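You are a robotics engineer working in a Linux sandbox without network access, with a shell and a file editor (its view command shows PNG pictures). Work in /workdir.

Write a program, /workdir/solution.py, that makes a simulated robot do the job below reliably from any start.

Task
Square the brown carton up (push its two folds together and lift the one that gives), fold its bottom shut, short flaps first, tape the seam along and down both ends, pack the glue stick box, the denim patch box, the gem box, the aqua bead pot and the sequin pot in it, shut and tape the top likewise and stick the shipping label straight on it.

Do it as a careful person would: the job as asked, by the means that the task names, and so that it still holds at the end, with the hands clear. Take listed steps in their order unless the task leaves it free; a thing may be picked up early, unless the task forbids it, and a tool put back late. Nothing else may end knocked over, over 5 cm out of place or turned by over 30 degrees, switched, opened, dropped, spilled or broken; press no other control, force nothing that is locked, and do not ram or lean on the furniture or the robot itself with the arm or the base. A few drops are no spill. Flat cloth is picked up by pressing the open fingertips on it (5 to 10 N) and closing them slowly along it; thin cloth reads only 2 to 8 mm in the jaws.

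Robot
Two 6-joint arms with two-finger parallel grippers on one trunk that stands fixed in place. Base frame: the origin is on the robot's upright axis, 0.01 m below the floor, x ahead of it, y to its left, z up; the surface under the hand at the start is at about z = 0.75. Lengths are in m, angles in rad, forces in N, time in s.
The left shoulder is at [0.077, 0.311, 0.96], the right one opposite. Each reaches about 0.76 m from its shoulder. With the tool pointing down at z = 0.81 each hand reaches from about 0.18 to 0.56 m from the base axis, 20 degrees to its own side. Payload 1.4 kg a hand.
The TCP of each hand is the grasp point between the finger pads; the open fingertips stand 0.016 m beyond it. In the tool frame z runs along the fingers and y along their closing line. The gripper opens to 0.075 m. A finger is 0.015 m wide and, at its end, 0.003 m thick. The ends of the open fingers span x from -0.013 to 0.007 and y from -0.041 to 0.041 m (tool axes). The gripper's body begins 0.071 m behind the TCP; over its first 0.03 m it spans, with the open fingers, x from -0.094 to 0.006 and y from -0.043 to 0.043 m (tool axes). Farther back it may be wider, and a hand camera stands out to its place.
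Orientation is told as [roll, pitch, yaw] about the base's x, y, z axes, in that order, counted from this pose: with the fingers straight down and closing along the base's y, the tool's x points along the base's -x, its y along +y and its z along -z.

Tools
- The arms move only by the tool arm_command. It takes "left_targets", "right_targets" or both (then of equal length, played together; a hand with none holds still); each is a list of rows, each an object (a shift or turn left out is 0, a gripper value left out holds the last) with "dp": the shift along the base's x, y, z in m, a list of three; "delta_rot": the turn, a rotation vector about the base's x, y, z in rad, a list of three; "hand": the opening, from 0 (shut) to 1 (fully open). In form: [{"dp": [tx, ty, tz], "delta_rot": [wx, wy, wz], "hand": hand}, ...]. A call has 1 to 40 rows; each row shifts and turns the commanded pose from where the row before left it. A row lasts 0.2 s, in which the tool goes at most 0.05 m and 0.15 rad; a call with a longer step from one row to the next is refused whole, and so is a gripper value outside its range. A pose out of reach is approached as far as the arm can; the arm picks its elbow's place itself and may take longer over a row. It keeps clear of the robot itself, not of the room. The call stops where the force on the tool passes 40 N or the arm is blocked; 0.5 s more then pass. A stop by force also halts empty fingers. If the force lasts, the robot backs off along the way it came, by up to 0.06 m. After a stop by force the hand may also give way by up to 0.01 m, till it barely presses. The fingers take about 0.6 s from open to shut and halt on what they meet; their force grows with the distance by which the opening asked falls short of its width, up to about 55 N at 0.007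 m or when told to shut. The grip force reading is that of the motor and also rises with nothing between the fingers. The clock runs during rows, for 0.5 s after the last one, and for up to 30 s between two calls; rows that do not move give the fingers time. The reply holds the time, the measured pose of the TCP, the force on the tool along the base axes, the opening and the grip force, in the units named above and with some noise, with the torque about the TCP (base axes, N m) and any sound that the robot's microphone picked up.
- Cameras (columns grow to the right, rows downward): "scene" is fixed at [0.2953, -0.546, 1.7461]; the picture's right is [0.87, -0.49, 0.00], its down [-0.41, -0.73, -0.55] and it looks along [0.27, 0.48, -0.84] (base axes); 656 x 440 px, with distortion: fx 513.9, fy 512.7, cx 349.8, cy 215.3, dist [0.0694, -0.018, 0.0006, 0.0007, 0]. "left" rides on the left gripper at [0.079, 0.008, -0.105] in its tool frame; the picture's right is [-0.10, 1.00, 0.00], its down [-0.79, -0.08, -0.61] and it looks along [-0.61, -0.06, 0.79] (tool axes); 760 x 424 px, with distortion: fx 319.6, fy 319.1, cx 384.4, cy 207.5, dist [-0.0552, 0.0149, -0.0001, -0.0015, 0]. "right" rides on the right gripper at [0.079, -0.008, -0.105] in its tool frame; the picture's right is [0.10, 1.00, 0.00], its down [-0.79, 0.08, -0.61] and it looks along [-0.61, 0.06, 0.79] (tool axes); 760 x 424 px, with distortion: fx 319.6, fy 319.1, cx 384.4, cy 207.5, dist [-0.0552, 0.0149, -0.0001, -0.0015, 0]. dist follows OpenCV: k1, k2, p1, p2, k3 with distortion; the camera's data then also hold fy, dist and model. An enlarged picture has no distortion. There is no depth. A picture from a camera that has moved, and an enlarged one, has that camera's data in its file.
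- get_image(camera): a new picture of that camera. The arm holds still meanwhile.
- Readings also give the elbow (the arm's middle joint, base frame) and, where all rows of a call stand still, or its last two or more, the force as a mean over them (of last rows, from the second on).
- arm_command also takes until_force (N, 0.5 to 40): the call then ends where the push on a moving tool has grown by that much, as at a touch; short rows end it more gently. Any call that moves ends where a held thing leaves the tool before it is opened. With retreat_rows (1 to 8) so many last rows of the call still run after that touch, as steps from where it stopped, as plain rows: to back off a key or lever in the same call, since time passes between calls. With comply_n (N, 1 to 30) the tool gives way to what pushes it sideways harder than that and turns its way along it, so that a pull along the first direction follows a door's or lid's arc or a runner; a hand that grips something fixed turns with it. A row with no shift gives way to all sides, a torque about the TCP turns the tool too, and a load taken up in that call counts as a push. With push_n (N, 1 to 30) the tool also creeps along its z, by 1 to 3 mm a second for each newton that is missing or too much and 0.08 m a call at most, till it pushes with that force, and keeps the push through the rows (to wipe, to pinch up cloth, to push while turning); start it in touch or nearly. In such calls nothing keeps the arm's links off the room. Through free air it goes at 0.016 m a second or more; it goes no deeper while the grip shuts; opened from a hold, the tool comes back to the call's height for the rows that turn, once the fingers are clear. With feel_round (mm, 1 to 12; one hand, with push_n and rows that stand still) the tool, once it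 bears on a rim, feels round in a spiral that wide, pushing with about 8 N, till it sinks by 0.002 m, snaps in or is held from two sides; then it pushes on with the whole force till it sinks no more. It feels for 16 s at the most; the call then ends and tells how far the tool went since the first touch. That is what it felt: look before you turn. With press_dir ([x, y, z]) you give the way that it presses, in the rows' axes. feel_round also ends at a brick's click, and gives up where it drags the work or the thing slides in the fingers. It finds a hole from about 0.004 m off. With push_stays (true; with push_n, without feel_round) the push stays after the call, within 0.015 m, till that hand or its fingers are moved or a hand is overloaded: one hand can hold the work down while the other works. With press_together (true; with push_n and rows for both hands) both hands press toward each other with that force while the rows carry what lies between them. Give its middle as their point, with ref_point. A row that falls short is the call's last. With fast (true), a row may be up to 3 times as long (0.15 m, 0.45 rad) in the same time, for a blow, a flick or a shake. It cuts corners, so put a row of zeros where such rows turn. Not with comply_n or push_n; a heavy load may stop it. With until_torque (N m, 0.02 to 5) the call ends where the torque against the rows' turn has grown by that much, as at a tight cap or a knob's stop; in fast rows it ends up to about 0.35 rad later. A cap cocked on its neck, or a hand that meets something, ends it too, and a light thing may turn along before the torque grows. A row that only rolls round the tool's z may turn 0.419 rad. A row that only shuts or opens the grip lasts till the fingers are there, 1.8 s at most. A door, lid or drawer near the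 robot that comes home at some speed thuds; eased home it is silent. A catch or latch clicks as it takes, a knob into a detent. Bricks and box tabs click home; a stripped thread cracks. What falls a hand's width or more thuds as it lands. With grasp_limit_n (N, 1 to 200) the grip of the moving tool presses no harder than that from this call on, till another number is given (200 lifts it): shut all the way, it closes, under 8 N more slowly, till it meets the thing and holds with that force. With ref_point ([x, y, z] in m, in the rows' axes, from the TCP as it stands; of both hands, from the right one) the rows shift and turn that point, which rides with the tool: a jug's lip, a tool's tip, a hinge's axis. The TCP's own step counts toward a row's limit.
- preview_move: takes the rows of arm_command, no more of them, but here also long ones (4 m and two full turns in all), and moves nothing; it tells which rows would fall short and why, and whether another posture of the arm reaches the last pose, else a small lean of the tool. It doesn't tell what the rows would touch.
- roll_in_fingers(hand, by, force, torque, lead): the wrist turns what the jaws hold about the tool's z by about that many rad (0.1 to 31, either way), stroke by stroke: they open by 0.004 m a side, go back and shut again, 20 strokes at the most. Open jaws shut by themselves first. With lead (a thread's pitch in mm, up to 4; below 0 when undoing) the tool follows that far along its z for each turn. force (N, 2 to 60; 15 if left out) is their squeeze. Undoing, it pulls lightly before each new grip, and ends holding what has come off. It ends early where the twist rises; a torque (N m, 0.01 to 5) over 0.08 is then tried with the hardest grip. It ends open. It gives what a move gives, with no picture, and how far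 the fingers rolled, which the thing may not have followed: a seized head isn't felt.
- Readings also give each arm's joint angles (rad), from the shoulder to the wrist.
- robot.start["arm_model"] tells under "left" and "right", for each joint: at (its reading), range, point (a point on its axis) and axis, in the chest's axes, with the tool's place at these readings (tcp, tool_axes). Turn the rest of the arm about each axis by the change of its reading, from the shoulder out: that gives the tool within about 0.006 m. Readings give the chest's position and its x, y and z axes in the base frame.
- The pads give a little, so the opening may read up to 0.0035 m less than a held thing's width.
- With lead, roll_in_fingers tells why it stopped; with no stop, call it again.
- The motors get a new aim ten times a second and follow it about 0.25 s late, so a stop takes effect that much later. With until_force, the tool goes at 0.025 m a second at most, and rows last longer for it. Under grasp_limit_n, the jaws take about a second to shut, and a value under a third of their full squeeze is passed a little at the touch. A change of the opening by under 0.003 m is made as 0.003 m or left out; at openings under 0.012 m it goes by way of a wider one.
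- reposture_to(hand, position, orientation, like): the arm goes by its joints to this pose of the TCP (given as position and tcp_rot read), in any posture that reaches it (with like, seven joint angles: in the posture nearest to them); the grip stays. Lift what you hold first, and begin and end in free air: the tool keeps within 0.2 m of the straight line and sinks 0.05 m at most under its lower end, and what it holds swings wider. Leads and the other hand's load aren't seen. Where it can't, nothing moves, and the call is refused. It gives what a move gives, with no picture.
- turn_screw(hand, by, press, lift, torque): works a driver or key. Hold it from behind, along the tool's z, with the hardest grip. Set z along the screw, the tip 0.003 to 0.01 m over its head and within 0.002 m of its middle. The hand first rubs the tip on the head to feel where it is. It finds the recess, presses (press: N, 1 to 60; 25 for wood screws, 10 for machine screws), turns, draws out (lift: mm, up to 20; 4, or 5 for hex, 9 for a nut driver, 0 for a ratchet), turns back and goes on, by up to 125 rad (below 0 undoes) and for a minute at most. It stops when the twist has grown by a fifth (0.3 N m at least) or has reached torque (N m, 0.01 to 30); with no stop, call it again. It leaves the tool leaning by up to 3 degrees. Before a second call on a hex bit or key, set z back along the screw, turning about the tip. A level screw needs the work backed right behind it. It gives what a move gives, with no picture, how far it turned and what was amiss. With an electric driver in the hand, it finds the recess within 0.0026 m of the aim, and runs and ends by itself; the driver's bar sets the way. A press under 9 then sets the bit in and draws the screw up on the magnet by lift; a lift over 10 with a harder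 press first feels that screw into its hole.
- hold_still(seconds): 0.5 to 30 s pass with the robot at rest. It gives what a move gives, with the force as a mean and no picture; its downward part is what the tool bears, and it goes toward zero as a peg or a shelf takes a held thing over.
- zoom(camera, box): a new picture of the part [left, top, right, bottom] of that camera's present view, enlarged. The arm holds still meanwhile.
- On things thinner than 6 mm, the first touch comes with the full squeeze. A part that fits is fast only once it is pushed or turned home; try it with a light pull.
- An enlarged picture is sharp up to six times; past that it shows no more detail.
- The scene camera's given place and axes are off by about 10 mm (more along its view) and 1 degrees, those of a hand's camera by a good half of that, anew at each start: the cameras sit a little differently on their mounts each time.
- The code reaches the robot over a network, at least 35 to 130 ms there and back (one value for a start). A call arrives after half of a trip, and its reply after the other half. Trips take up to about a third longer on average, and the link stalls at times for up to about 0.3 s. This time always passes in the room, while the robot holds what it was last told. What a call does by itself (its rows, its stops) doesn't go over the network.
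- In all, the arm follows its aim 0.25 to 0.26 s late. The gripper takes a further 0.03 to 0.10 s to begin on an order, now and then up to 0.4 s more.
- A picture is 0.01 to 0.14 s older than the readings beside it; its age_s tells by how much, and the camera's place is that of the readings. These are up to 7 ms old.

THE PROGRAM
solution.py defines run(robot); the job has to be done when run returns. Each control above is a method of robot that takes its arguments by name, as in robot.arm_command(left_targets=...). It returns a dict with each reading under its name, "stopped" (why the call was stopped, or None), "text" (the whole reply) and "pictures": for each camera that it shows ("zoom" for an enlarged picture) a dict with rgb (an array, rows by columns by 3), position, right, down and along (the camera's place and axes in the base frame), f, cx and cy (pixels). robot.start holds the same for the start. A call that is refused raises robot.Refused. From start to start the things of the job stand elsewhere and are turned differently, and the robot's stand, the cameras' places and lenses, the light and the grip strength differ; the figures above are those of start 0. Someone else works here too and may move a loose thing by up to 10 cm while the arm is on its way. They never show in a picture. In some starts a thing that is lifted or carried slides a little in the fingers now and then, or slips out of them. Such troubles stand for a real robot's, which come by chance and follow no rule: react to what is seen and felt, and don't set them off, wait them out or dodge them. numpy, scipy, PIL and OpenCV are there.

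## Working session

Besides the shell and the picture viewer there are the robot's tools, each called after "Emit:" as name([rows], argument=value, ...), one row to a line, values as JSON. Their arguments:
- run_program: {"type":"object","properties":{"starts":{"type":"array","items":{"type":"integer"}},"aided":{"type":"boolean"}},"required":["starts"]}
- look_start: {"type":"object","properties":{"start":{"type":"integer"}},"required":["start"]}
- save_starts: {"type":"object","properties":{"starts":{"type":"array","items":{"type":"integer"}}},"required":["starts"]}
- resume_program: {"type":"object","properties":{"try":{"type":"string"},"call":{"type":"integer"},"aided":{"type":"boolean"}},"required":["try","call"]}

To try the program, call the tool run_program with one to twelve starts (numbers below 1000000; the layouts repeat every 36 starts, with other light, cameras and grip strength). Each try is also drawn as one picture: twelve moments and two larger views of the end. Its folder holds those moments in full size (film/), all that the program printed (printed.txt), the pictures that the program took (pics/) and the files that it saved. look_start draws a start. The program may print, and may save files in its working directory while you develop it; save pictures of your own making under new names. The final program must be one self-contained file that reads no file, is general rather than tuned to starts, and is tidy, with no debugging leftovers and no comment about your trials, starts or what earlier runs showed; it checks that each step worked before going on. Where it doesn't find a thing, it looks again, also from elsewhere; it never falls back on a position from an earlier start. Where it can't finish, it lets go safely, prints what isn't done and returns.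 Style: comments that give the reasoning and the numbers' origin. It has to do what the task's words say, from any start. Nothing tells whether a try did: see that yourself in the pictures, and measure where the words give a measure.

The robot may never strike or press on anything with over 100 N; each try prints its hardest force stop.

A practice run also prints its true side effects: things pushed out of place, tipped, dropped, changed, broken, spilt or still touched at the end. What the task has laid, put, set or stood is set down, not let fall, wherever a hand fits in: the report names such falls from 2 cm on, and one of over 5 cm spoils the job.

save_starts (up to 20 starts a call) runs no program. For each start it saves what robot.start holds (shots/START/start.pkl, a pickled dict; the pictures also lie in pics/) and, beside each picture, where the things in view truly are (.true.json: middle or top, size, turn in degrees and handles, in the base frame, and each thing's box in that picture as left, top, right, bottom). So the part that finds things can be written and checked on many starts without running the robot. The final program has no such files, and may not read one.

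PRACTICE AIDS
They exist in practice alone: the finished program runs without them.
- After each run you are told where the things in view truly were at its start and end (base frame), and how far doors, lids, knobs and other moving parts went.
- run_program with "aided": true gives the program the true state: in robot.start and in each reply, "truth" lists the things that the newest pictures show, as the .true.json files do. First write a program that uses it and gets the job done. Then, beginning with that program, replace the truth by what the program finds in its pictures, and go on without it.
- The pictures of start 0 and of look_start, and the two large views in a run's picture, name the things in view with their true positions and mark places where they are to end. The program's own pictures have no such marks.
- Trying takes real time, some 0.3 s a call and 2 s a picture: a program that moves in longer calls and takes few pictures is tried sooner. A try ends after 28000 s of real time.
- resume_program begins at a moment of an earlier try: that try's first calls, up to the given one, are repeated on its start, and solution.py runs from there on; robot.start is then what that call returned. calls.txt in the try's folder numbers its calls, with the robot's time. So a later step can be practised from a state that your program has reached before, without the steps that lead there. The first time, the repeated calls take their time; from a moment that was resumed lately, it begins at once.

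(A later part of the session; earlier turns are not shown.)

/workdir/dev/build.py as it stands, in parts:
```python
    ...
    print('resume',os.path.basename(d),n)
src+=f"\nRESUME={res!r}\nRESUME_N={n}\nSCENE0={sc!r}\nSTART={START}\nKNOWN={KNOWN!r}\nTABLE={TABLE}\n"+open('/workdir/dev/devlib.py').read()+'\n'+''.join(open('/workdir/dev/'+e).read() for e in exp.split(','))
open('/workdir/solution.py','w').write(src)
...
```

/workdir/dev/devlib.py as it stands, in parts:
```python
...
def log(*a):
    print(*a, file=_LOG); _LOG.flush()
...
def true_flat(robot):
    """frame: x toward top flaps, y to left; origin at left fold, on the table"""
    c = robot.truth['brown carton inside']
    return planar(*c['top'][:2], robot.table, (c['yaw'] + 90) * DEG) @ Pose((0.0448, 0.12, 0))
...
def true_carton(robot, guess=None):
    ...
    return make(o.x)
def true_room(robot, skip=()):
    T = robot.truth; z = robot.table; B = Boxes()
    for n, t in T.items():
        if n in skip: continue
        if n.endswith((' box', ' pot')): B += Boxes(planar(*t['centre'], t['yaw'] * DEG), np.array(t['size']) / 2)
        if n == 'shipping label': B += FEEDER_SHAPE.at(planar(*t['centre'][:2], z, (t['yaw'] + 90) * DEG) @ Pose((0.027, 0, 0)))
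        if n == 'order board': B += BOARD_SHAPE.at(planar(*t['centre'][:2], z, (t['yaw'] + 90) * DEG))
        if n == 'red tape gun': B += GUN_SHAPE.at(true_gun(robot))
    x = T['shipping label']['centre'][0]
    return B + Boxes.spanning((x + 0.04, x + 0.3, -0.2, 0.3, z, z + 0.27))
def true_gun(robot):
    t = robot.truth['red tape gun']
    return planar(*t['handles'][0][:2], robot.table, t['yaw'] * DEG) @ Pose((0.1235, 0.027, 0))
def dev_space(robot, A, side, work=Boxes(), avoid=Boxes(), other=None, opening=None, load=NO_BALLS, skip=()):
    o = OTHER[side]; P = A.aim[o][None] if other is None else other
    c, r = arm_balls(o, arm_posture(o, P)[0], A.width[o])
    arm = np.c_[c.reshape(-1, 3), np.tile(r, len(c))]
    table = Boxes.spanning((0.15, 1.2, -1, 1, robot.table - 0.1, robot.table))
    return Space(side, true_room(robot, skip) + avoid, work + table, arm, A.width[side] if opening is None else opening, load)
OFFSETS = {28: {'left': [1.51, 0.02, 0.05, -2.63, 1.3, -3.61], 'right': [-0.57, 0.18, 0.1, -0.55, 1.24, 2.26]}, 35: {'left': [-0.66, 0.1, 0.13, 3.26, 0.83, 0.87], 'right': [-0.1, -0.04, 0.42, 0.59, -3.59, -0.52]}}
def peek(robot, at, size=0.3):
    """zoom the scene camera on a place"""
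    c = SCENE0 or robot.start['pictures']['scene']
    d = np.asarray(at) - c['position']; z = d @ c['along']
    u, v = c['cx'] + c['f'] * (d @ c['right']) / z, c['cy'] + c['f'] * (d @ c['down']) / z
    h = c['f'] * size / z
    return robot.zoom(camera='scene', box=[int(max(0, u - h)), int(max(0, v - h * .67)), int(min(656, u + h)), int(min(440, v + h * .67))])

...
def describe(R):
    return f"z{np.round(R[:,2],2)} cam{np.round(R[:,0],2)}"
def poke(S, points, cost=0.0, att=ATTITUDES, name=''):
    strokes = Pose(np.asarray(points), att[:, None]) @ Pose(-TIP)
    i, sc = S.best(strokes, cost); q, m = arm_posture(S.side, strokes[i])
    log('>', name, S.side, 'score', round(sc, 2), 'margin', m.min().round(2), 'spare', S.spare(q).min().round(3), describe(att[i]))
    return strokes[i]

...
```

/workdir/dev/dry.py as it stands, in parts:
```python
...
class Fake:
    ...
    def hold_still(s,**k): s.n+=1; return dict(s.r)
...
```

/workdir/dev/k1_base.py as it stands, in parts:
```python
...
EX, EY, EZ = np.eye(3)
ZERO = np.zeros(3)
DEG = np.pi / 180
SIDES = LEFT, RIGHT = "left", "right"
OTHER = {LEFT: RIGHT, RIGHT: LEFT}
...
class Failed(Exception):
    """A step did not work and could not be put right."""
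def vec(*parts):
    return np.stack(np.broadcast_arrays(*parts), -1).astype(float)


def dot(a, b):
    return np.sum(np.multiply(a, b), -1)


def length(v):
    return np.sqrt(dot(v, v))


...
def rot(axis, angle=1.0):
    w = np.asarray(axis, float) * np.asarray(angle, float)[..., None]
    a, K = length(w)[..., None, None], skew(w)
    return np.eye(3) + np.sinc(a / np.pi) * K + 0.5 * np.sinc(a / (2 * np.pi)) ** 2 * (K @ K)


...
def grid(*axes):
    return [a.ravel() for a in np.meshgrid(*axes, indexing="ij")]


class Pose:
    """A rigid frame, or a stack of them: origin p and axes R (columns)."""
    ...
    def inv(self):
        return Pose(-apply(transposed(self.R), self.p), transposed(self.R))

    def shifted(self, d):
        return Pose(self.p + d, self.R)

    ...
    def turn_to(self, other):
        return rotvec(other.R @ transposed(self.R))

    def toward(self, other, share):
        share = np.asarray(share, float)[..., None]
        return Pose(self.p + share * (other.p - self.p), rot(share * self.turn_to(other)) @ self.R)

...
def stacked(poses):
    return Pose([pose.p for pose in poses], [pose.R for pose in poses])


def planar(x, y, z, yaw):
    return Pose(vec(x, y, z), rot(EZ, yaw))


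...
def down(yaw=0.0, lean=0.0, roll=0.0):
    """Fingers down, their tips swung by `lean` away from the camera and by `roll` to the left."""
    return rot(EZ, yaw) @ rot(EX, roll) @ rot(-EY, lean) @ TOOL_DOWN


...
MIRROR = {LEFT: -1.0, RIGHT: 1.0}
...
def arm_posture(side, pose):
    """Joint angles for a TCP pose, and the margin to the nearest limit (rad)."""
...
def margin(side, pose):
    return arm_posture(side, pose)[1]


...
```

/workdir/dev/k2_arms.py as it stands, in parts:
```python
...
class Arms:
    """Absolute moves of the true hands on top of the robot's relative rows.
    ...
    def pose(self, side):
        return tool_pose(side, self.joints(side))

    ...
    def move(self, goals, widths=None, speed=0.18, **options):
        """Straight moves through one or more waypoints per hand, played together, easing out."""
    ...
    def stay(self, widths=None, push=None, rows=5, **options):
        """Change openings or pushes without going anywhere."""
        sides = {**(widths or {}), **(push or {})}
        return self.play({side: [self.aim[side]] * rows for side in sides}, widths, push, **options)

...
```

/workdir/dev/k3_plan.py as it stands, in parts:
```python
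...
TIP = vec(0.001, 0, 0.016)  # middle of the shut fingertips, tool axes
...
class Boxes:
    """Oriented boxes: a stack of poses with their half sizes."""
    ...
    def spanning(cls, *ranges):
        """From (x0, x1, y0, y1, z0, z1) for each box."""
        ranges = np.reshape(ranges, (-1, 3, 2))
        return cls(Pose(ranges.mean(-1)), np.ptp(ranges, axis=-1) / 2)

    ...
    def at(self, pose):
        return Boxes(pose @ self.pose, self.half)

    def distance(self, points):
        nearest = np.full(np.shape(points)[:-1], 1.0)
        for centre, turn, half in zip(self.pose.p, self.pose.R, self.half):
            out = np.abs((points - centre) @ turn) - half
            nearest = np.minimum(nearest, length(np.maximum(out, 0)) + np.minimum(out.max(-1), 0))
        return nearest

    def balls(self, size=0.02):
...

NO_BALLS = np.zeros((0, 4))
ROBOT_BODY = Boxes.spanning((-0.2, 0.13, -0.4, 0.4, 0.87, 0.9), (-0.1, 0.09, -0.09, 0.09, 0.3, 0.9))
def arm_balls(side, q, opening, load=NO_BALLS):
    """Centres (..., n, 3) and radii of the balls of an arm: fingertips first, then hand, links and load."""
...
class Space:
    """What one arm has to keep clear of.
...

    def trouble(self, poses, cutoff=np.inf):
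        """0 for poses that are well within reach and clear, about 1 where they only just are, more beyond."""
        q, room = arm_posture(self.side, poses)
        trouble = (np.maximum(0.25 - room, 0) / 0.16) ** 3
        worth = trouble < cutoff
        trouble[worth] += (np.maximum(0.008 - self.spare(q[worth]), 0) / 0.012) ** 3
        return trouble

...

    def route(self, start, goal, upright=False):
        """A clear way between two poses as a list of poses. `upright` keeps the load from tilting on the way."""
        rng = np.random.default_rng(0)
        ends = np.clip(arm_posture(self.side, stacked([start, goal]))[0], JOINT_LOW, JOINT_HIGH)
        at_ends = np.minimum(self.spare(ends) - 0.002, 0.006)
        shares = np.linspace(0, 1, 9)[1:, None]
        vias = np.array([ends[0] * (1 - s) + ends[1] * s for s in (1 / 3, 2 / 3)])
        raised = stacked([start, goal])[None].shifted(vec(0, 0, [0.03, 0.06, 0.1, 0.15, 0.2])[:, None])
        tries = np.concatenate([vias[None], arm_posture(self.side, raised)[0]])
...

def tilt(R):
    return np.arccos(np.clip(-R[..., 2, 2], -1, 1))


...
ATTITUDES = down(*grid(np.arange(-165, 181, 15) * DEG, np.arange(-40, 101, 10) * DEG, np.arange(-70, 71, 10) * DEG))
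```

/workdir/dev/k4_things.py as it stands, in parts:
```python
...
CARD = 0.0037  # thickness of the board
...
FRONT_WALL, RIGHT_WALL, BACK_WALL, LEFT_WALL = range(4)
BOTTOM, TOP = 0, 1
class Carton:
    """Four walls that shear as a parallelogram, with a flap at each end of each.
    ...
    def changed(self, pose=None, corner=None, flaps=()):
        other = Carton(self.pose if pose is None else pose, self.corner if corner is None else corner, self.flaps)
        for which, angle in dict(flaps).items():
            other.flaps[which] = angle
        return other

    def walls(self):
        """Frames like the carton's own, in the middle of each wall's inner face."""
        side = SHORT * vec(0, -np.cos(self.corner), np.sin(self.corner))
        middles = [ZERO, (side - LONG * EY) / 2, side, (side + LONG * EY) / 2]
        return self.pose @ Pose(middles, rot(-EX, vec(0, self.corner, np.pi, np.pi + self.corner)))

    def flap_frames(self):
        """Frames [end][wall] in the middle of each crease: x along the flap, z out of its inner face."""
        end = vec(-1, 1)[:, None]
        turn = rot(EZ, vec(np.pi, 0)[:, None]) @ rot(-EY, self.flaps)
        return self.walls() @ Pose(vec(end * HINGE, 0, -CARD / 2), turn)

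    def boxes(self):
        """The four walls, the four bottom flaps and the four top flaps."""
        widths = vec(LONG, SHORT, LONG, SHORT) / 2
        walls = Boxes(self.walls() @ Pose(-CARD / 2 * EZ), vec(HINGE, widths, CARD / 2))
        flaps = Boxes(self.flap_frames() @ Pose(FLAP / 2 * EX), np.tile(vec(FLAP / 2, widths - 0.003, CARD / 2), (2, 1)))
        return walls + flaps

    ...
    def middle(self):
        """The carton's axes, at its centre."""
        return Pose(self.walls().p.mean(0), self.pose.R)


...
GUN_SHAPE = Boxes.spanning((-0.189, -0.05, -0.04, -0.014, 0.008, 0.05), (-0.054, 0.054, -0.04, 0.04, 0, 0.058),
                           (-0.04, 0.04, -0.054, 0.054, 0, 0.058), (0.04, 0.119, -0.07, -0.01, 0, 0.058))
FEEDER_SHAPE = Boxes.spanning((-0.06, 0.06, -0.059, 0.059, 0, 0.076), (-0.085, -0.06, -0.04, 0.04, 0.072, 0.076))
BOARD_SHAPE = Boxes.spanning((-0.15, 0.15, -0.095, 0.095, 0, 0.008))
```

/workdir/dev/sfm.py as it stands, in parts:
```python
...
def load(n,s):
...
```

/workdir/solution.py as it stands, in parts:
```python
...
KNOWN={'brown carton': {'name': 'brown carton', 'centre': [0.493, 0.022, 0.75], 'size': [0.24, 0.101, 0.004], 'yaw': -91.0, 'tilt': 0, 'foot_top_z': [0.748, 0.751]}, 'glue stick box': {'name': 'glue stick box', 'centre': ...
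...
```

```bash
cd /workdir && for d in runs/019_start28 runs/019_start35 runs/026_start28; do ls -l --time-style=full-iso $d | head -12; tail -1 $d/log.txt; tail -2 $d/calls.txt | cut -c1-200; done; ls -l --time-style=full-iso runs/018_start24/log.txt; sed -n 1,60p runs/026_start28/log.txt | cut -c1-250 | tail -32; cat dev/e4.py
```

```text
total 2048
-rw-r--r-- 1 agent agent    2254 1970-01-01 00:00:00.000000000 +0000 calls.txt
drwxr-xr-x 2 agent agent    4096 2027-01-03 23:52:24.817810047 +0000 film
-rw-r--r-- 1 agent agent 1599103 1970-01-01 00:00:00.000000000 +0000 film.png
-rw-r--r-- 1 agent agent  450183 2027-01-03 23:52:18.021809799 +0000 hist.pkl
-rw-r--r-- 1 agent agent    5815 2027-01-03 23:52:18.026045417 +0000 log.txt
drwxr-xr-x 2 agent agent    4096 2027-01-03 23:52:18.000851808 +0000 pics
-rw-r--r-- 1 agent agent       0 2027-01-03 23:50:05.705364084 +0000 printed.txt
-rw-r--r-- 1 agent agent   18479 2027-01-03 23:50:05.425405470 +0000 solution.py
-rw-r--r-- 1 agent agent       5 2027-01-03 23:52:18.026045417 +0000 states.pkl
real time 132
107 125.5 s get_image
108 125.5 s get_image
total 2096
-rw-r--r-- 1 agent agent    2253 1970-01-01 00:00:00.000000000 +0000 calls.txt
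drwxr-xr-x 2 agent agent    4096 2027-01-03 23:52:25.249810063 +0000 film
-rw-r--r-- 1 agent agent 1647443 1970-01-01 00:00:00.000000000 +0000 film.png
-rw-r--r-- 1 agent agent  447536 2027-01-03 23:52:18.577809819 +0000 hist.pkl
-rw-r--r-- 1 agent agent    5664 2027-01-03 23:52:18.580936584 +0000 log.txt
drwxr-xr-x 2 agent agent    4096 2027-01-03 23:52:18.559744965 +0000 pics
-rw-r--r-- 1 agent agent       0 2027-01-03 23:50:06.531744914 +0000 printed.txt
-rw-r--r-- 1 agent agent   18479 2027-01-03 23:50:06.225192303 +0000 solution.py
-rw-r--r-- 1 agent agent       5 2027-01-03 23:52:18.580936584 +0000 states.pkl
real time 132
107 125.0 s get_image
108 125.2 s get_image
total 1720
-rw-r--r-- 1 agent agent    1011 1970-01-01 00:00:00.000000000 +0000 calls.txt
drwxr-xr-x 2 agent agent    4096 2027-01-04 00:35:39.061904865 +0000 film
-rw-r--r-- 1 agent agent 1560429 1970-01-01 00:00:00.000000000 +0000 film.png
-rw-r--r-- 1 agent agent  114806 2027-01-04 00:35:12.644221568 +0000 hist.pkl
-rw-r--r-- 1 agent agent    2435 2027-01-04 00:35:12.645382167 +0000 log.txt
drwxr-xr-x 2 agent agent    4096 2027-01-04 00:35:12.630988638 +0000 pics
-rw-r--r-- 1 agent agent       0 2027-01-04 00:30:08.786705319 +0000 printed.txt
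-rw-r--r-- 1 agent agent   59818 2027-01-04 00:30:08.509964265 +0000 solution.py
-rw-r--r-- 1 agent agent       5 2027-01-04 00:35:12.645382167 +0000 states.pkl
real time 190
46 201.5 s arm_command
47 201.7 s zoom
-rw-r--r-- 1 agent agent 4362 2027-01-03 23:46:26.477123251 +0000 runs/018_start24/log.txt
#27 arm_ t=92.8 | R[0.48  0.004 0.88 ] e[ -1 -15   6] r[-3  0  0] F[-12 -14   0] w0.0 C[0.486, 0.027, 0.755] y-96 t3 W=135.0
#28 hold t=123.4 | L[0.497 0.164 0.756] e[0 3 1] r[1 0 0] F[-9 -4 10] w0.0 | R[0.48  0.004 0.88 ] e[ -1 -15   6] r[-3  0  0] F[-12 -13   0] w0.0
#29 arm_ t=126.8 | R[ 0.457 -0.196  0.936] e[-1  0 -3] r[0 1 0] F[9 4 2] w0.0 C[0.486, 0.024, 0.75] y-96 t0 W=93.9
#30 arm_ t=128.4 | L[0.501 0.183 0.814] e[ 2  2 -1] r[ 1 -1  0] F[-1 -1 -4] w0.0
> fold right score 2.18 margin 0.15 spare -0.007 z[ 0.83  0.28 -0.49] cam[-0.36  0.93 -0.09]
> hold left score 0.12 margin 0.35 spare 0.029 z[ 0.3  -0.17 -0.94] cam[-0.81  0.47 -0.34]
#31 arm_ t=133.6 | L[0.489 0.105 0.973] e[-1 -3 -3] r[ 0  0 -1] F[13 -4  5] w70.3
#32 arm_ t=135.2 | L[0.488 0.106 0.936] e[-2 -2 -4] r[0 1 0] F[14 -4  3] w70.3
#33 arm_ t=136.8 | L[0.489 0.107 0.935] e[-2 -2 -6] r[0 1 0] F[-4  3 10] w70.3 C[0.486, 0.024, 0.75] y-96 t0 W=94.0
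#34 arm_ t=141.0 | R[ 0.352 -0.107  0.841] e[-4 -3 -5] r[-1  1  0] F[-3 -4  5] w0.0
#35 arm_ t=143.4 | R[ 0.399 -0.057  0.807] e[-18 -26 -34] r[-7  5 -2] F[-10  -6   2] w0.0 C[0.496, 0.035, 0.75] y-93 t0 rb=48 W=92.8
#36 arm_ t=145.4 | R[ 0.355 -0.107  0.848] e[ 0 -2  2] r[0 0 0] F[ 2  5 -5] w0.0 C[0.496, 0.035, 0.75] y-93 t0 rb=21 W=92.3
#37 arm_ t=147.8 | R[ 0.4   -0.041  0.817] e[-17 -10 -23] r[-4  4  1] F[-10  -5   5] w0.0 C[0.496, 0.035, 0.75] y-93 t0 rb=57 W=92.2
#38 hold t=168.4 | L[0.493 0.11  0.935] e[ 2  2 -5] r[1 0 2] F[-1  3 11] w70.3 | R[ 0.401 -0.04   0.818] e[-16  -8 -23] r[-4  4  1] F[-9 -4  4] w0.0 C[0.496, 0.035, 0.75] y-93 t0 rb=58 W=92.1
#40 arm_ t=170.4 | R[ 0.356 -0.106  0.847] e[ 0 -2  2] r[0 0 0] F[ 3  4 -6] w0.0 C[0.496, 0.035, 0.75] y-93 t0 rb=33 W=92.0
#41 arm_ t=173.3 | R[ 0.438 -0.055  0.818] e[-17  -8 -23] r[-3  5  1] F[-10  -4   2] w0.0 C[0.51, 0.042, 0.75] y-86 t1 rb=67 W=90.2
#42 arm_ t=175.7 | R[ 0.356 -0.106  0.847] e[ 1 -2  2] r[0 0 0] F[ 3  4 -5] w0.0 C[0.51, 0.042, 0.75] y-86 t1 rb=35 W=90.2
#43 arm_ t=178.5 | R[ 0.44  -0.031  0.843] e[-15  16   2] r[1 1 5] F[-11   0   5] w0.0 C[0.532, 0.055, 0.751] y-73 t2 rb=52 W=88.5
#44 hold t=199.0 | L[0.505 0.106 0.936] e[14 -2 -4] r[ 0 -3  3] F[-1  2  9] w70.3 | R[ 0.441 -0.032  0.843] e[-14  15   2] r[1 1 5] F[-10  -1   5] w0.0 C[0.533, 0.055, 0.751] y-73 t2 rb=52 W=88.6
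#46 arm_ t=201.5 | R[ 0.356 -0.105  0.847] e[1 0 1] r[0 0 0] F[ 3  3 -4] w0.0 C[0.532, 0.055, 0.751] y-73 t2 rb=35 W=88.6
real time 190
def experiment(robot, A):
    L,R=SIDES
    C=true_flat(robot)
    def F(*f): return C.R@vec(*f)
    def sp(side,**k): return dev_space(robot,A,side,**k)
    RR=A.aim[R].R
    def at(a,r=0.155): a=a*DEG; return Pose(C@vec(0,-0.24-r*np.cos(a)-0.006*np.sin(a),r*np.sin(a)+0.004-0.004*np.cos(a)),RR)@Pose(-TIP)
    for top,wait in ((138,30),):
        w=80
        A.move({R:[at(w-12)]+[at(a) for a in np.linspace(w,top,6)]},speed=0.1)
        if wait: robot.hold_still(seconds=wait)
        A.move({R:[at(a,0.16) for a in np.linspace(top,70,5)]+[at(60,0.2)]},speed=0.1)
    A.move({L:A.aim[L].shifted(F(0,0.02,0.06))},push={L:ZERO})
    K=true_carton(robot,Carton(C@Pose((0,-0.12,CARD)),90*DEG))
    if 'DRY' in globals(): K.corner=90*DEG
    # fold right bottom flap
    def arc(K,end,wall,angs,r=0.06,y=0.0):
        return np.array([K.changed(flaps={(end,wall):a*DEG}).flap_frames()[end,wall]@(r,y,-0.004) for a in angs])
    pts=arc(K,BOTTOM,RIGHT_WALL,(-15,0,30,60,90,110,130))
    others=K.boxes()[np.arange(12)!=5]
    f=poke(sp(R,work=others),pts,(1-dot(ATTITUDES[...,2],unit(F(1,0.6,-0.6))))*10,name='fold')
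    h=poke(sp(L,work=K.boxes(),opening=0.07,other=f),K.walls()[2]@np.array([(0,-0.07,-0.04),(0,-0.07,-0.004)]),(ATTITUDES[:,2,1]/0.05)**2+tilt(ATTITUDES)**2,name='hold')
    A.move({L:sp(L,avoid=K.boxes()).route(A.aim[L],h[0])},{L:0.07})
    A.move({L:h[1]},speed=0.06); A.stay(push={L:-12*EZ})
    A.move({R:sp(R,avoid=K.boxes()).route(A.aim[R],f[0])})
    for n,wait in ((5,0),(5,20),(7,0),(7,20)):
        A.move({R:list(f[1:n])},speed=0.08)
        if wait: robot.hold_still(seconds=wait)
        if wait: peek(robot,C@(0,-0.2,0.05),0.35)
        A.move({R:list(f[n-2::-1])},speed=0.1)
    peek(robot,C@(0,-0.2,0.05),0.35)
```

```bash
cd /workdir && python3 - <<'E'
import re
s=open('dev/k3_plan.py').read()
a=s.index('    def trouble(self, poses'); b=s.index('    def route(self')
s=s[:a]+s[b:]
s=s.replace('''

def tilt(R):''','''

def best_stroke(spaces, strokes, cost):
    """Index and score of the best among strokes, a (candidates, steps) stack of TCP poses, with a space per step.

    To its `cost` is added: 0 if it is well within reach and clear, about 1 where it only just is, more beyond.
    """
    bound = np.broadcast_to(cost, len(strokes)).astype(float)
    room = np.full(len(strokes), np.inf)
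    for step in range(len(spaces)):
        alive = np.flatnonzero((room > -0.05) & (bound < HOPELESS))
        room[alive] = np.minimum(room[alive], margin(spaces[0].side, strokes[alive, step]))
    bound += (np.maximum(0.25 - room, 0) / 0.16) ** 3
    order, best = np.argsort(bound), (0, HOPELESS)
    steps = list(range(len(spaces)))
    for first in range(0, len(order), 150):
        batch = order[first:first + 150]
        if bound[batch[0]] >= best[1]:
            break
        score = bound[batch]
        for step in list(steps):
            space = spaces[step]
            spare = space.spare(arm_posture(space.side, strokes[batch, step])[0])
            score = np.maximum(score, bound[batch] + (np.maximum(0.008 - spare, 0) / 0.012) ** 3)
            keep = score < best[1]
            batch, score = batch[keep], score[keep]
            if keep.mean() < 0.5:  # the step that rules out most is tried first from now on
                steps.insert(0, steps.pop(steps.index(step)))
            if not len(batch):
                break
        else:
            best = batch[score.argmin()], score.min()
    return best


def tilt(R):''')
s=s.replace('''NO_BALLS = np''','''HOPELESS = 40.0  # score of a stroke that is out of reach or would collide
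NO_BALLS = np''')
s=s.replace('''        nearest = np.full(np.shape(points)[:-1], 1.0)
        for centre, turn, half in zip(self.pose.p, self.pose.R, self.half):
            out = np.abs((points - centre) @ turn) - half
            nearest = np.minimum(nearest, length(np.maximum(out, 0)) + np.minimum(out.max(-1), 0))
        return nearest
''','''        flat = np.reshape(points, (-1, 3)).T
        nearest = np.full(flat.shape[1], 1.0)
        for centre, turn, half in zip(self.pose.p, self.pose.R, self.half):
            out = np.abs(turn.T @ flat - (centre @ turn)[:, None]) - half[:, None]
            nearest = np.minimum(nearest, np.sqrt((np.maximum(out, 0) ** 2).sum(0)) + np.minimum(out.max(0), 0))
        return nearest.reshape(np.shape(points)[:-1])

    def corners(self):
        return self.pose[:, None] @ (self.half[:, None] * vec(*grid(*[(-1, 1)] * 3)))
''')
open('dev/k3_plan.py','w').write(s)
E
cat > dev/k5_bench.py <<'E'


# ----------------------------------------------------------------------------
# The bench: what is known about the table, and moves that respect it
# ----------------------------------------------------------------------------
REST = {side: Pose((0.27, -MIRROR[side] * 0.38, 1.06), down(MIRROR[side] * 15 * DEG, 35 * DEG)) for side in SIDES}


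class Bench:
    def __init__(self, robot):
        self.robot, self.arms = robot, Arms(robot)
        self.table, self.carton = None, None
        self.places = {}  # pose of each thing in SHAPES that stands on the table
        self.clutter = Boxes()
        self.load = {side: NO_BALLS for side in SIDES}

    def slab(self):
        return Boxes.spanning((0.15, 1.2, -1, 1, self.table - 0.1, self.table))

    def things(self, names):
        return sum((SHAPES[name].at(self.places[name]) for name in names if name in self.places), Boxes())

    def balls(self, side, pose=None, opening=None):
        q = arm_posture(side, self.arms.aim[side] if pose is None else pose)[0]
        return np.column_stack(arm_balls(side, q, self.arms.width[side] if opening is None else opening, self.load[side]))

    def choose(self, what, options, openings, work=None, touched=(), alone=False):
        """The best stroke for each hand in `options` (strokes and their costs), the hands keeping clear of each other.

        `work` lists the carton's boxes step by step. With `alone`, the other hand will be out of the way.
        """
        steps = range(next(iter(options.values()))[0].shape[1])
        work = [boxes + self.slab() + self.things(touched) for boxes in work or [self.carton.boxes()] * len(steps)]
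        avoid = self.clutter + self.things(set(self.places) - set(touched))

        def best(side, others):
            spaces = [Space(side, avoid, work[k], others[k], openings[side], self.load[side]) for k in steps]
            index, score = best_stroke(spaces, *options[side])
            return options[side][0][index], score

        plans = []
        for first in options:
            second = OTHER[first]
            stroke, score = best(first, [NO_BALLS if alone or second in options else self.balls(second)] * len(steps))
            plans.append((score, {first: stroke}))
            if second in options:
                answer, more = best(second, [self.balls(first, pose, openings[first]) for pose in stroke])
                plans[-1] = score + more, {first: stroke, second: answer}
        self.score, plan = min(plans, key=lambda scored: scored[0])
        if self.score >= HOPELESS:
            raise Failed(f"there is no way to {what}")
        return plan

    def travel(self, goals, widths=None, upright=False):
        """Bring the hands to their goals through free air, one after the other."""
        avoid = self.clutter + self.things(self.places) + self.slab() + self.carton.boxes()
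        for side, goal in goals.items():
            width = (widths or {}).get(side, self.arms.width[side])
            space = Space(side, avoid, Boxes(), self.balls(OTHER[side]), max(width, self.arms.width[side]), self.load[side])
            way = space.route(self.arms.aim[side], goal, upright)
            stopped = self.arms.move({side: way}, {side: width})
            if stopped:
                raise Failed(f"the {side} hand was stopped on its way: {stopped}")

    def rest(self, *sides):
        self.travel({side: REST[side] for side in sides or SIDES})

    def wait(self, seconds):
        for part in np.diff(np.linspace(0, seconds, int(seconds // 30) + 2)):
            self.arms.reply = self.robot.hold_still(seconds=float(part))


def step_of(plan, index):
    return {side: stroke[index] for side, stroke in plan.items()}
E
cat >> dev/k4_things.py <<'E'
GUN, FEEDER, BOARD = "tape gun", "label feeder", "board"
ITEM_SIZES = {"glue stick box": (0.11, 0.042, 0.024), "denim patch box": (0.1, 0.052, 0.022),
              "gem box": (0.07, 0.046, 0.026), "aqua bead pot": (0.048, 0.048, 0.038), "sequin pot": (0.048, 0.048, 0.038)}
SHAPES = {GUN: GUN_SHAPE, FEEDER: FEEDER_SHAPE, BOARD: BOARD_SHAPE,
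          **{name: Boxes.spanning((-x / 2, x / 2, -y / 2, y / 2, 0, z)) for name, (x, y, z) in ITEM_SIZES.items()}}
E
cat > dev/k7_carton.py <<'E'


# ----------------------------------------------------------------------------
# Turning the carton and folding its flaps
# ----------------------------------------------------------------------------
PINCH_OPENING, PINCH_FORCE = 0.055, 7.0


def carry_carton(bench, goal):
    """Pinch the carton between the open fingertips of both hands, on its short walls, and set its middle at `goal`."""
    arms, carton, start = bench.arms, bench.carton, bench.carton.middle
    shape = carton.boxes().at(start.inv())

    def afloat(pose, gap):
        return pose.shifted((bench.table + gap - shape.at(pose).corners()[..., 2].min()) * EZ)

    goal = afloat(goal, 0)
    way = stacked([start, start] + [afloat(start.toward(goal, s), 0.025) for s in np.linspace(0, 1, 5)] + [goal, goal])
    gaps = np.r_[0.035, np.zeros(len(way) - 2), 0.035]
    around, lean = grid(np.arange(0, 360, 7.5) * DEG, np.arange(-45, 46, 5) * DEG)
    options, inward = {}, {}
    for wall in (LEFT_WALL, RIGHT_WALL):
        face = start.inv() @ carton.walls()[wall]
        side = RIGHT if carton.walls()[wall].R[1, 2] > 0 else LEFT
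        hand = Pose(vec(0, 0, -CARD - gaps), (rot(EZ, around) @ rot(EY, lean))[:, None]) @ Pose(-TIP)
        options[side] = way @ face @ hand, lean**2
        inward[side] = (way @ face).R[..., 2]
    widths = dict.fromkeys(SIDES, PINCH_OPENING)
    plan = bench.choose("turn the carton", options, widths, [shape.at(pose) for pose in way])
    bench.travel(step_of(plan, 0), widths)
    arms.move(step_of(plan, 1), speed=0.04)
    for k in range(1, len(way) - 1):
        arms.move(step_of(plan, k), speed=0.08, push={side: PINCH_FORCE * inward[side][k] for side in SIDES})
    arms.stay(push=dict.fromkeys(SIDES, ZERO), rows=3)
    arms.move(step_of(plan, -1), speed=0.06)
    bench.carton = carton.changed(goal @ start.inv() @ carton.pose)


def fold_strokes(carton, end, wall, angles):
    """Ways for shut fingertips to follow a flap through `angles`, on its outer face, and their costs."""
    frames = stacked([carton.changed(flaps={(end, wall): a}).flap_frames()[end, wall] for a in angles])
    strokes, costs = [], []
    for share, across in itertools.product((0, 0.3), (-0.04, 0, 0.04)):
        turned = rot(-frames.R[0, :, 1], share * (angles - angles[-1])) @ ATTITUDES[:, None]
        strokes.append(Pose(frames @ (0.066, across, -CARD / 2 - 0.001), turned) @ Pose(-TIP))
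        costs.append(1 - dot(turned[..., 2], frames.R[..., 2]).mean(-1) + 3 * abs(across))
    return Pose(np.vstack([s.p for s in strokes]), np.vstack([s.R for s in strokes])), np.concatenate(costs)


def fold_pair(bench, end, walls, angle, hold):
    """Fold two opposite flaps at once, so that the two pushes cancel and the carton stays where it is."""
    arms, carton = bench.arms, bench.carton
    first, second = sorted(walls, key=lambda wall: -carton.walls().p[wall, 1])
    flaps = {LEFT: first, RIGHT: second}
    angles = {side: np.r_[carton.flaps[end, wall] - 15 * DEG, np.linspace(carton.flaps[end, wall], angle, 6)]
              for side, wall in flaps.items()}
    states = [carton.changed(flaps={(end, flaps[side]): angles[side][max(k, 1)] for side in SIDES}) for k in range(7)]
    options = {side: fold_strokes(carton, end, flaps[side], angles[side]) for side in SIDES}
    widths = dict.fromkeys(SIDES, 0.0)
    plan = bench.choose("fold the flaps", options, widths, [state.boxes() for state in states])
    bench.travel(step_of(plan, 0), widths)
    for k in range(1, 7):
        arms.move(step_of(plan, k), speed=0.06)
    if hold:
        bench.wait(hold)
    return plan
E
python3 - <<'E'
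s=open('/workdir/dev/devlib.py').read()
a=s.index('def poke('); b=s.index('CAM = {')
s=s[:a]+s[b:]
a=s.index('def dev_space('); b=s.index('OFFSETS = ')
s=s[:a]+s[b:]
a=s.index('def true_room('); b=s.index('def true_gun')
s=s[:a]+s[b:]
s+='''
ISDRY = 'DRY' in globals()
def plain(o):
    if type(o).__name__ in ('Pose', 'Boxes', 'Carton', 'Mount', 'Lens'): return ('OBJ', type(o).__name__, plain(vars(o)))
    if isinstance(o, dict): return {k: plain(v) for k, v in o.items()}
    if isinstance(o, (list, tuple)): return type(o)(plain(v) for v in o)
    if isinstance(o, np.ndarray): return np.array(o)
    return o
def unplain(o):
    if isinstance(o, tuple) and len(o) == 3 and isinstance(o[0], str) and o[0] == 'OBJ':
        x = object.__new__(globals()[o[1]]); vars(x).update(unplain(o[2])); return x
    if isinstance(o, dict): return {k: unplain(v) for k, v in o.items()}
    if isinstance(o, (list, tuple)): return type(o)(unplain(v) for v in o)
    return o
def true_place(robot, name):
    T = robot.truth; z = robot.table
    if name == GUN: return true_gun(robot)
    if name == FEEDER: t = KNOWN['shipping label']; return planar(*t['centre'][:2], z, (t['yaw'] + 90) * DEG) @ Pose((0.027, 0, 0))
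    if name == BOARD:
        if 'order board' in T: t = T['order board']; return planar(*t['centre'][:2], z, (t['yaw'] + 90) * DEG)
        return planar(*np.mean([KNOWN[n]['centre'][:2] for n in ('denim patch box', 'gem box') if n in KNOWN], 0), z, (KNOWN['glue stick box']['yaw'] + 90) * DEG)
    t = T[name]; return planar(*t['centre'][:2], t['foot_top_z'][0], t['yaw'] * DEG)
class DevBench(Bench):
    def __init__(self, robot, arms):
        Bench.__init__(self, robot); self.arms = arms
        if getattr(robot, 'saved', None): vars(self).update(unplain(robot.saved))
        else:
            self.table = robot.table
            self.places = {n: true_place(robot, n) for n in SHAPES if n in robot.truth or n in (FEEDER, BOARD) or (n == GUN and 'red tape gun' in robot.truth)}
            x = KNOWN['shipping label']['centre'][0]
            self.clutter = Boxes.spanning((x + 0.04, x + 0.3, -0.2, 0.3, self.table, self.table + 0.27))
            self.carton = true_carton(robot)
        robot.state_fn = lambda: plain({k: v for k, v in vars(self).items() if k not in ('robot', 'arms', 'eyes')})
    def choose(self, what, options, *a, **k):
        t = time.time()
        try: plan = Bench.choose(self, what, options, *a, **k)
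        finally: log('>', what, 'score', round(self.score, 2), f'{time.time() - t:.1f}s')
        for side, s in plan.items(): log('>    ', side, 'margin', margin(side, s).min().round(2), describe(s.R[0]), '->', describe(s.R[-1]))
        return plan
    def see_carton(self, size=0.28):
        if ISDRY: return
        peek(self.robot, self.carton.middle.p, size)
        was = self.carton; self.carton = true_carton(self.robot, was); d = was.middle.inv() @ self.carton.middle
        log('  carton', self.carton.middle.p, 'moved', np.round(1000 * (self.carton.middle.p - was.middle.p)), np.round(was.middle.turn_to(self.carton.middle) / DEG), 'corner', round(self.carton.corner / DEG, 1), np.round(self.carton.flaps / DEG).astype(int).tolist())
def standing(x, y, yaw, up):
    """middle pose; yaw = heading of the long side's normal"""
    return Pose((x, y, 0), rot(EZ, yaw) @ rot(EY, np.pi / 2 if up == BOTTOM else -np.pi / 2))
'''
open('/workdir/dev/devlib.py','w').write(s)
E
cat > dev/e7.py <<'E'
def experiment(robot, A):
    b=DevBench(robot,A)
    b.carton=true_carton(robot,Carton(true_flat(robot)@Pose((0,-0.12,CARD)),90*DEG))
    carry_carton(b,standing(0.45,-0.04,0,BOTTOM))
    b.see_carton()
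    p=fold_pair(b,BOTTOM,(LEFT_WALL,RIGHT_WALL),130*DEG,0)
    b.see_carton()
E
dev/B e7.py 28 026 30
```

```text
resume 026_start28 30
> turn the carton score 1.29 0.2s
>     left margin 0.23 z[ 0.34 -0.92 -0.19] cam[ 0.8   0.39 -0.47] -> z[-0.19 -0.88 -0.43] cam[-0.47  0.47 -0.75]
>     right margin 0.11 z[ 0.51  0.85 -0.12] cam[-0.85  0.52  0.09] -> z[-0.12  0.9  -0.42] cam[0.09 0.43 0.9 ]
> fold the flaps score 0.41 0.3s
>     right margin 0.42 z[ 0.13  0.8  -0.59] cam[ 0.  -0.6 -0.8] -> z[ 0.17  0.17 -0.97] cam[ 0.03 -0.98 -0.17]
>     left margin 0.32 z[ 0.15 -0.95 -0.26] cam[-0.47  0.17 -0.87] -> z[ 0.12 -0.51 -0.85] cam[-0.51  0.71 -0.49]
dry calls 20 worst margin (np.float64(0.065), 13, 'right', array([ 0.476, -0.216,  0.995]))
```

Emit:
resume_program(try="026_start28", call=30, aided=true)

```text
start 28: the program ran to its end; ended at 179 s after 23 calls; force stops 0; side effects: order carton left is still touched; order carton left bottom is still touched; picture: runs/030_start28/film.png
truly, at the start (base frame, m): brown carton middle [0.493, 0.022, 0.75], turned -91.0 degrees; glue stick box middle [0.617, 0.331, 0.768], turned -80.0 degrees; brown carton inside top [0.449, 0.023, 0.836], turned -91.0 degrees; denim patch box middle [0.538, 0.317, 0.767], turned -80.0 degrees; gem box middle [0.458, 0.303, 0.769], turned -80.0 degrees; aqua bead pot middle [0.373, 0.334, 0.775], turned -80.0 degrees; sequin pot middle [0.389, 0.245, 0.775], turned -80.0 degrees; shipping label middle [0.673, -0.267, 0.823], turned -87.0 degrees; brown carton back bottom flap middle [0.396, -0.145, 0.76], turned to 0.0 degrees (shut 90.0, open 0.0); brown carton front bottom flap middle [0.4, 0.024, 0.75], turned to 0.0 degrees (shut 90.0, open 0.0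); brown carton right bottom flap middle [0.399, -0.181, 0.753], turned to -0.0 degrees (shut 90.0, open 0.0); brown carton left bottom flap middle [0.404, 0.059, 0.757], turned to 0.0 degrees (shut 90.0, open 0.0); brown carton back wall middle [0.49, -0.147, 0.76], turned to 178.0 degrees (shut 90.0, open 0.0); brown carton right wall middle [0.489, -0.183, 0.753], turned to 2.0 degrees (shut 90.0, open 0.0); brown carton left wall middle [0.494, 0.057, 0.757], turned to 2.0 degrees (shut 90.0, open 0.0); brown carton back top flap middle [0.583, -0.15, 0.76], turned to 0.0 degrees (shut 90.0, open 0.0)
truly, at the end (base frame, m): brown carton middle [0.569, -0.088, 0.758], turned -131.0 degrees; glue stick box middle [0.617, 0.332, 0.768], turned -80.0 degrees; brown carton inside top [0.542, -0.064, 0.849], turned -131.0 degrees; denim patch box middle [0.539, 0.325, 0.767], turned -82.0 degrees; sequin pot middle [0.389, 0.246, 0.775], turned -80.0 degrees; shipping label middle [0.673, -0.267, 0.823], turned -87.0 degrees; brown carton left bottom flap middle [0.55, 0.016, 0.834], turned to 0.6 degrees (shut 90.0, open 0.0); brown carton left wall middle [0.617, -0.042, 0.826], turned to 49.7 degrees (shut 90.0, open 0.0); brown carton back bottom flap middle [0.436, -0.118, 0.9], turned to -0.7 degrees (shut 90.0, open 0.0); brown carton front bottom flap middle [0.499, -0.027, 0.767], turned to 0.1 degrees (shut 90.0, open 0.0); brown carton back wall middle [0.506, -0.179, 0.891], turned to 130.3 degrees (shut 90.0, open 0.0); brown carton right bottom flap middle [0.39, -0.166, 0.832], turned to 0.4 degrees (shut 90.0, open 0.0); brown carton left top flap middle [0.685, -0.101, 0.817], turned to -0.0 degrees (shut 90.0, open 0.0); brown carton right wall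 middle [0.458, -0.225, 0.823], turned to 49.7 degrees (shut 90.0, open 0.0); brown carton front top flap middle [0.639, -0.15, 0.752], turned to 3.0 degrees (shut 90.0, open 0.0); brown carton back top flap middle [0.577, -0.241, 0.882], turned to 0.1 degrees (shut 90.0, open 0.0)
truly, parts that move: brown carton back bottom flap turns from 90 (shut) to 0 (open) degrees: 0 at the start, -1 to 0 on the way, -0.7 at the end; brown carton front bottom flap turns from 90 (shut) to 0 (open) degrees: 0 at the start, 0 to 1 on the way, 0.1 at the end; brown carton right bottom flap turns from 90 (shut) to 0 (open) degrees: -0 at the start, -0 to 2.4 on the way, 0.4 at the end; brown carton left bottom flap turns from 90 (shut) to 0 (open) degrees: 0 at the start, 0 to 3.4 on the way, 0.6 at the end; brown carton back wall turns from 90 (shut) to 0 (open) degrees: 178 at the start, 45 to 178 on the way, 130.3 at the end; brown carton right wall turns from 90 (shut) to 0 (open) degrees: 2 at the start, 2 to 135 on the way, 49.7 at the end; brown carton left wall turns from 90 (shut) to 0 (open) degrees: 2 at the start, 2 to 135 on the way, 49.7 at the end; brown carton back top flap turns from 90 (shut) to 0 (open) degrees: 0 at the start, 0 to 0.1 on the way, 0.1 at the end
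```

```bash
cd /workdir && dev/L zoom 2 640
```

```text
runs/030_start28
true_carton residual 0.0032142532686231877
> turn the carton score 1.32 0.2s
> left margin 0.24 z[0.34 -0.92 -0.19] cam[0.8 0.39 -0.47] -> z[-0.19 -0.88 -0.43] cam[-0.47 0.47 -0.75]
> right margin 0.11 z[0.51 0.85 -0.12] cam[-0.85 0.52 0.09] -> z[-0.12 0.9 -0.42] cam[0.09 0.43 0.9 ]
#31 | L[0.496 0.204 0.835] e[-2 2 -2] r[0 0 0] F[0 1 4] w55.4 C[0.486, 0.024, 0.75] y-96 t0 W=93.9
#32 | R[0.462 -0.142 0.837] e[0 -1 -4] r[0 1 -1] F[-4 1 6] w54.8
#33 | L[0.494 0.172 0.836] e[0 4 -4] r[0 1 1] F[0 4 4] w55.4 | R[0.466 -0.111 0.837] e[0 -4 -2] r[0 0 -1] F[-4 -3 7] w54.8 C[0.49, 0.028, 0.75] y-96 t0 W=94.0
#34 | L[0.494 0.173 0.834] e[1 5 -5] r[1 1 1] F[1 10 2] w55.4 | R[0.468 -0.111 0.837] e[2 -4 -1] r[0 0 -1] F[-5 -11 7] w54.8 C[0.491, 0.027, 0.75] y-96 t0 W=94.1
#35 | L[0.495 0.171 0.862] e[1 4 -2] r[1 0 1] F[5 9 -7] w55.4 | R[0.467 -0.111 0.856] e[1 -4 -7] r[0 2 -1] F[4 -9 -7] w54.8 C[0.487, 0.027, 0.773] y-96 t3 W=96.4
#36 | L[0.479 0.141 0.91 ] e[-4 -9 -1] r[0 0 -1] F[-2 1 -6] w55.4 | R[0.462 -0.13 0.906] e[1 -5 -9] r[-1 2 -1] F[-1 -3 -6] w54.8 C[0.455, 0.004, 0.83] y-102 t28 W=109.6
#37 | L[0.464 0.112 0.943] e[-8 -21 5] r[-2 0 -3] F[-10 1 -1] w55.4 | R[0.452 -0.134 0.945] e[-6 9 3] r[1 0 3] F[-3 2 -3] w54.8 C[0.467, -0.028, 0.852] y-114 t36 W=126.0
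#38 | L[0.457 0.097 0.942] e[-6 -18 2] r[-2 0 -2] F[-11 1 -3] w55.4 | R[0.45 -0.152 0.945] e[-5 9 3] r[2 1 1] F[-9 2 0] w54.8 C[0.477, -0.075, 0.837] y-119 t40 lb=3 W=128.1
#39 | L[0.45 0.077 0.921] e[-4 -21 5] r[-4 -1 -1] F[-14 0 -2] w55.4 | R[0.448 -0.166 0.919] e[-4 13 5] r[2 1 1] F[-8 5 2] w54.8 C[0.501, -0.089, 0.83] y-119 t38 lb=3 W=135.0
#40 | L[0.448 0.07 0.901] e[-5 -27 10] r[-5 0 -2] F[1 0 3] w55.4 | R[0.447 -0.167 0.891] e[-5 12 2] r[2 1 1] F[0 1 2] w54.8 C[0.549, -0.059, 0.75] y-139 t0 W=98.0
#41 | L[0.45 0.097 0.889] e[-3 0 -2] r[0 2 1] F[1 -2 1] w55.4 | R[0.45 -0.179 0.885] e[-2 -1 -4] r[0 0 0] F[1 1 2] w54.8 C[0.549, -0.059, 0.75] y-139 t0 W=94.0
#42 | L[0.45 0.132 0.89 ] e[0 -1 -1] r[0 0 0] F[-12 -4 0] w55.4 | R[0.455 -0.214 0.888] e[1 0 -1] r[0 0 0] F[-10 5 2] w54.8 C[0.549, -0.059, 0.75] y-139 t0 W=93.9
 carton [0.553 -0.055 0.836] moved [103. -15. -47.] [-38. -84. -38.] corner 93.8 [[1, 1, -1, 1], [0, 0, 0, 0]]
> fold the flaps score 2.72 0.9s
> right margin 0.31 z[0.93 0.05 -0.38] cam[0.07 -1. 0.03] -> z[0.71 -0.61 -0.34] cam[-0.63 -0.77 0.06]
> left margin 0.36 z[0.17 -0.93 -0.34] cam[-0.98 -0.16 -0.06] -> z[0.17 -0.93 -0.34] cam[-0.98 -0.16 -0.06]
#44 | R[0.358 -0.072 0.847] e[-2 -7 3] r[-2 1 0] F[-2 -5 4] w0.0
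#45 | R[0.359 -0.067 0.842] e[-1 -2 -2] r[-1 0 0] F[-2 -4 4] w0.0
#46 | L[0.578 0.133 0.794] e[-5 -1 -6] r[1 2 0] F[-14 -1 4] w0.0
#47 | L[0.568 0.126 0.802] e[0 2 0] r[0 0 0] F[14 4 -5] w0.0 | R[0.369 -0.052 0.84 ] e[-1 -2 -3] r[-1 0 0] F[-2 -7 4] w0.0 C[0.549, -0.059, 0.75] y-139 t0 lb=3 W=94.0
#48 | L[0.547 0.096 0.8 ] e[-4 -5 -4] r[0 1 -1] F[13 3 -6] w0.0 | R[0.397 -0.035 0.839] e[0 -1 -2] r[0 0 1] F[-4 -8 3] w0.0 C[0.562, -0.088, 0.75] y-125 t0 W=95.7
#49 | L[0.542 0.072 0.802] e[-2 0 -3] r[0 0 0] F[11 2 -6] w0.0 | R[0.426 -0.029 0.836] e[0 0 -3] r[0 0 0] F[-4 -8 4] w0.0 C[0.559, -0.091, 0.75] y-124 t0 W=81.6
#50 | L[0.55 0.044 0.805] e[-2 0 -1] r[0 0 0] F[-12 3 6] w0.0 | R[0.455 -0.038 0.835] e[1 0 -3] r[0 1 0] F[-4 -8 3] w0.0 C[0.554, -0.096, 0.75] y-121 t0 W=72.8
#51 | L[0.57 0.023 0.807] e[-1 2 1] r[0 0 0] F[-14 3 5] w0.0 | R[0.475 -0.056 0.835] e[-1 2 -3] r[0 0 1] F[-5 -9 3] w0.0 C[0.553, -0.098, 0.75] y-122 t0 W=68.5
#52 | L[0.599 0.011 0.808] e[1 3 3] r[0 0 0] F[-17 4 5] w0.0 | R[0.483 -0.077 0.835] e[-3 8 -4] r[0 1 1] F[-7 -9 4] w0.0 C[0.569, -0.088, 0.758] y-131 t5 ft=3 W=50.0
#53 zoom scene C[0.569, -0.088, 0.758] y-131 t5 ft=3 W=49.8
 carton [0.538 -0.134 0.825] moved [-16. -78. -12.] [4. 4. 8.] corner 49.9 [[0, 0, -1, 1], [3, 0, 0, 0]]
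real time 70
```

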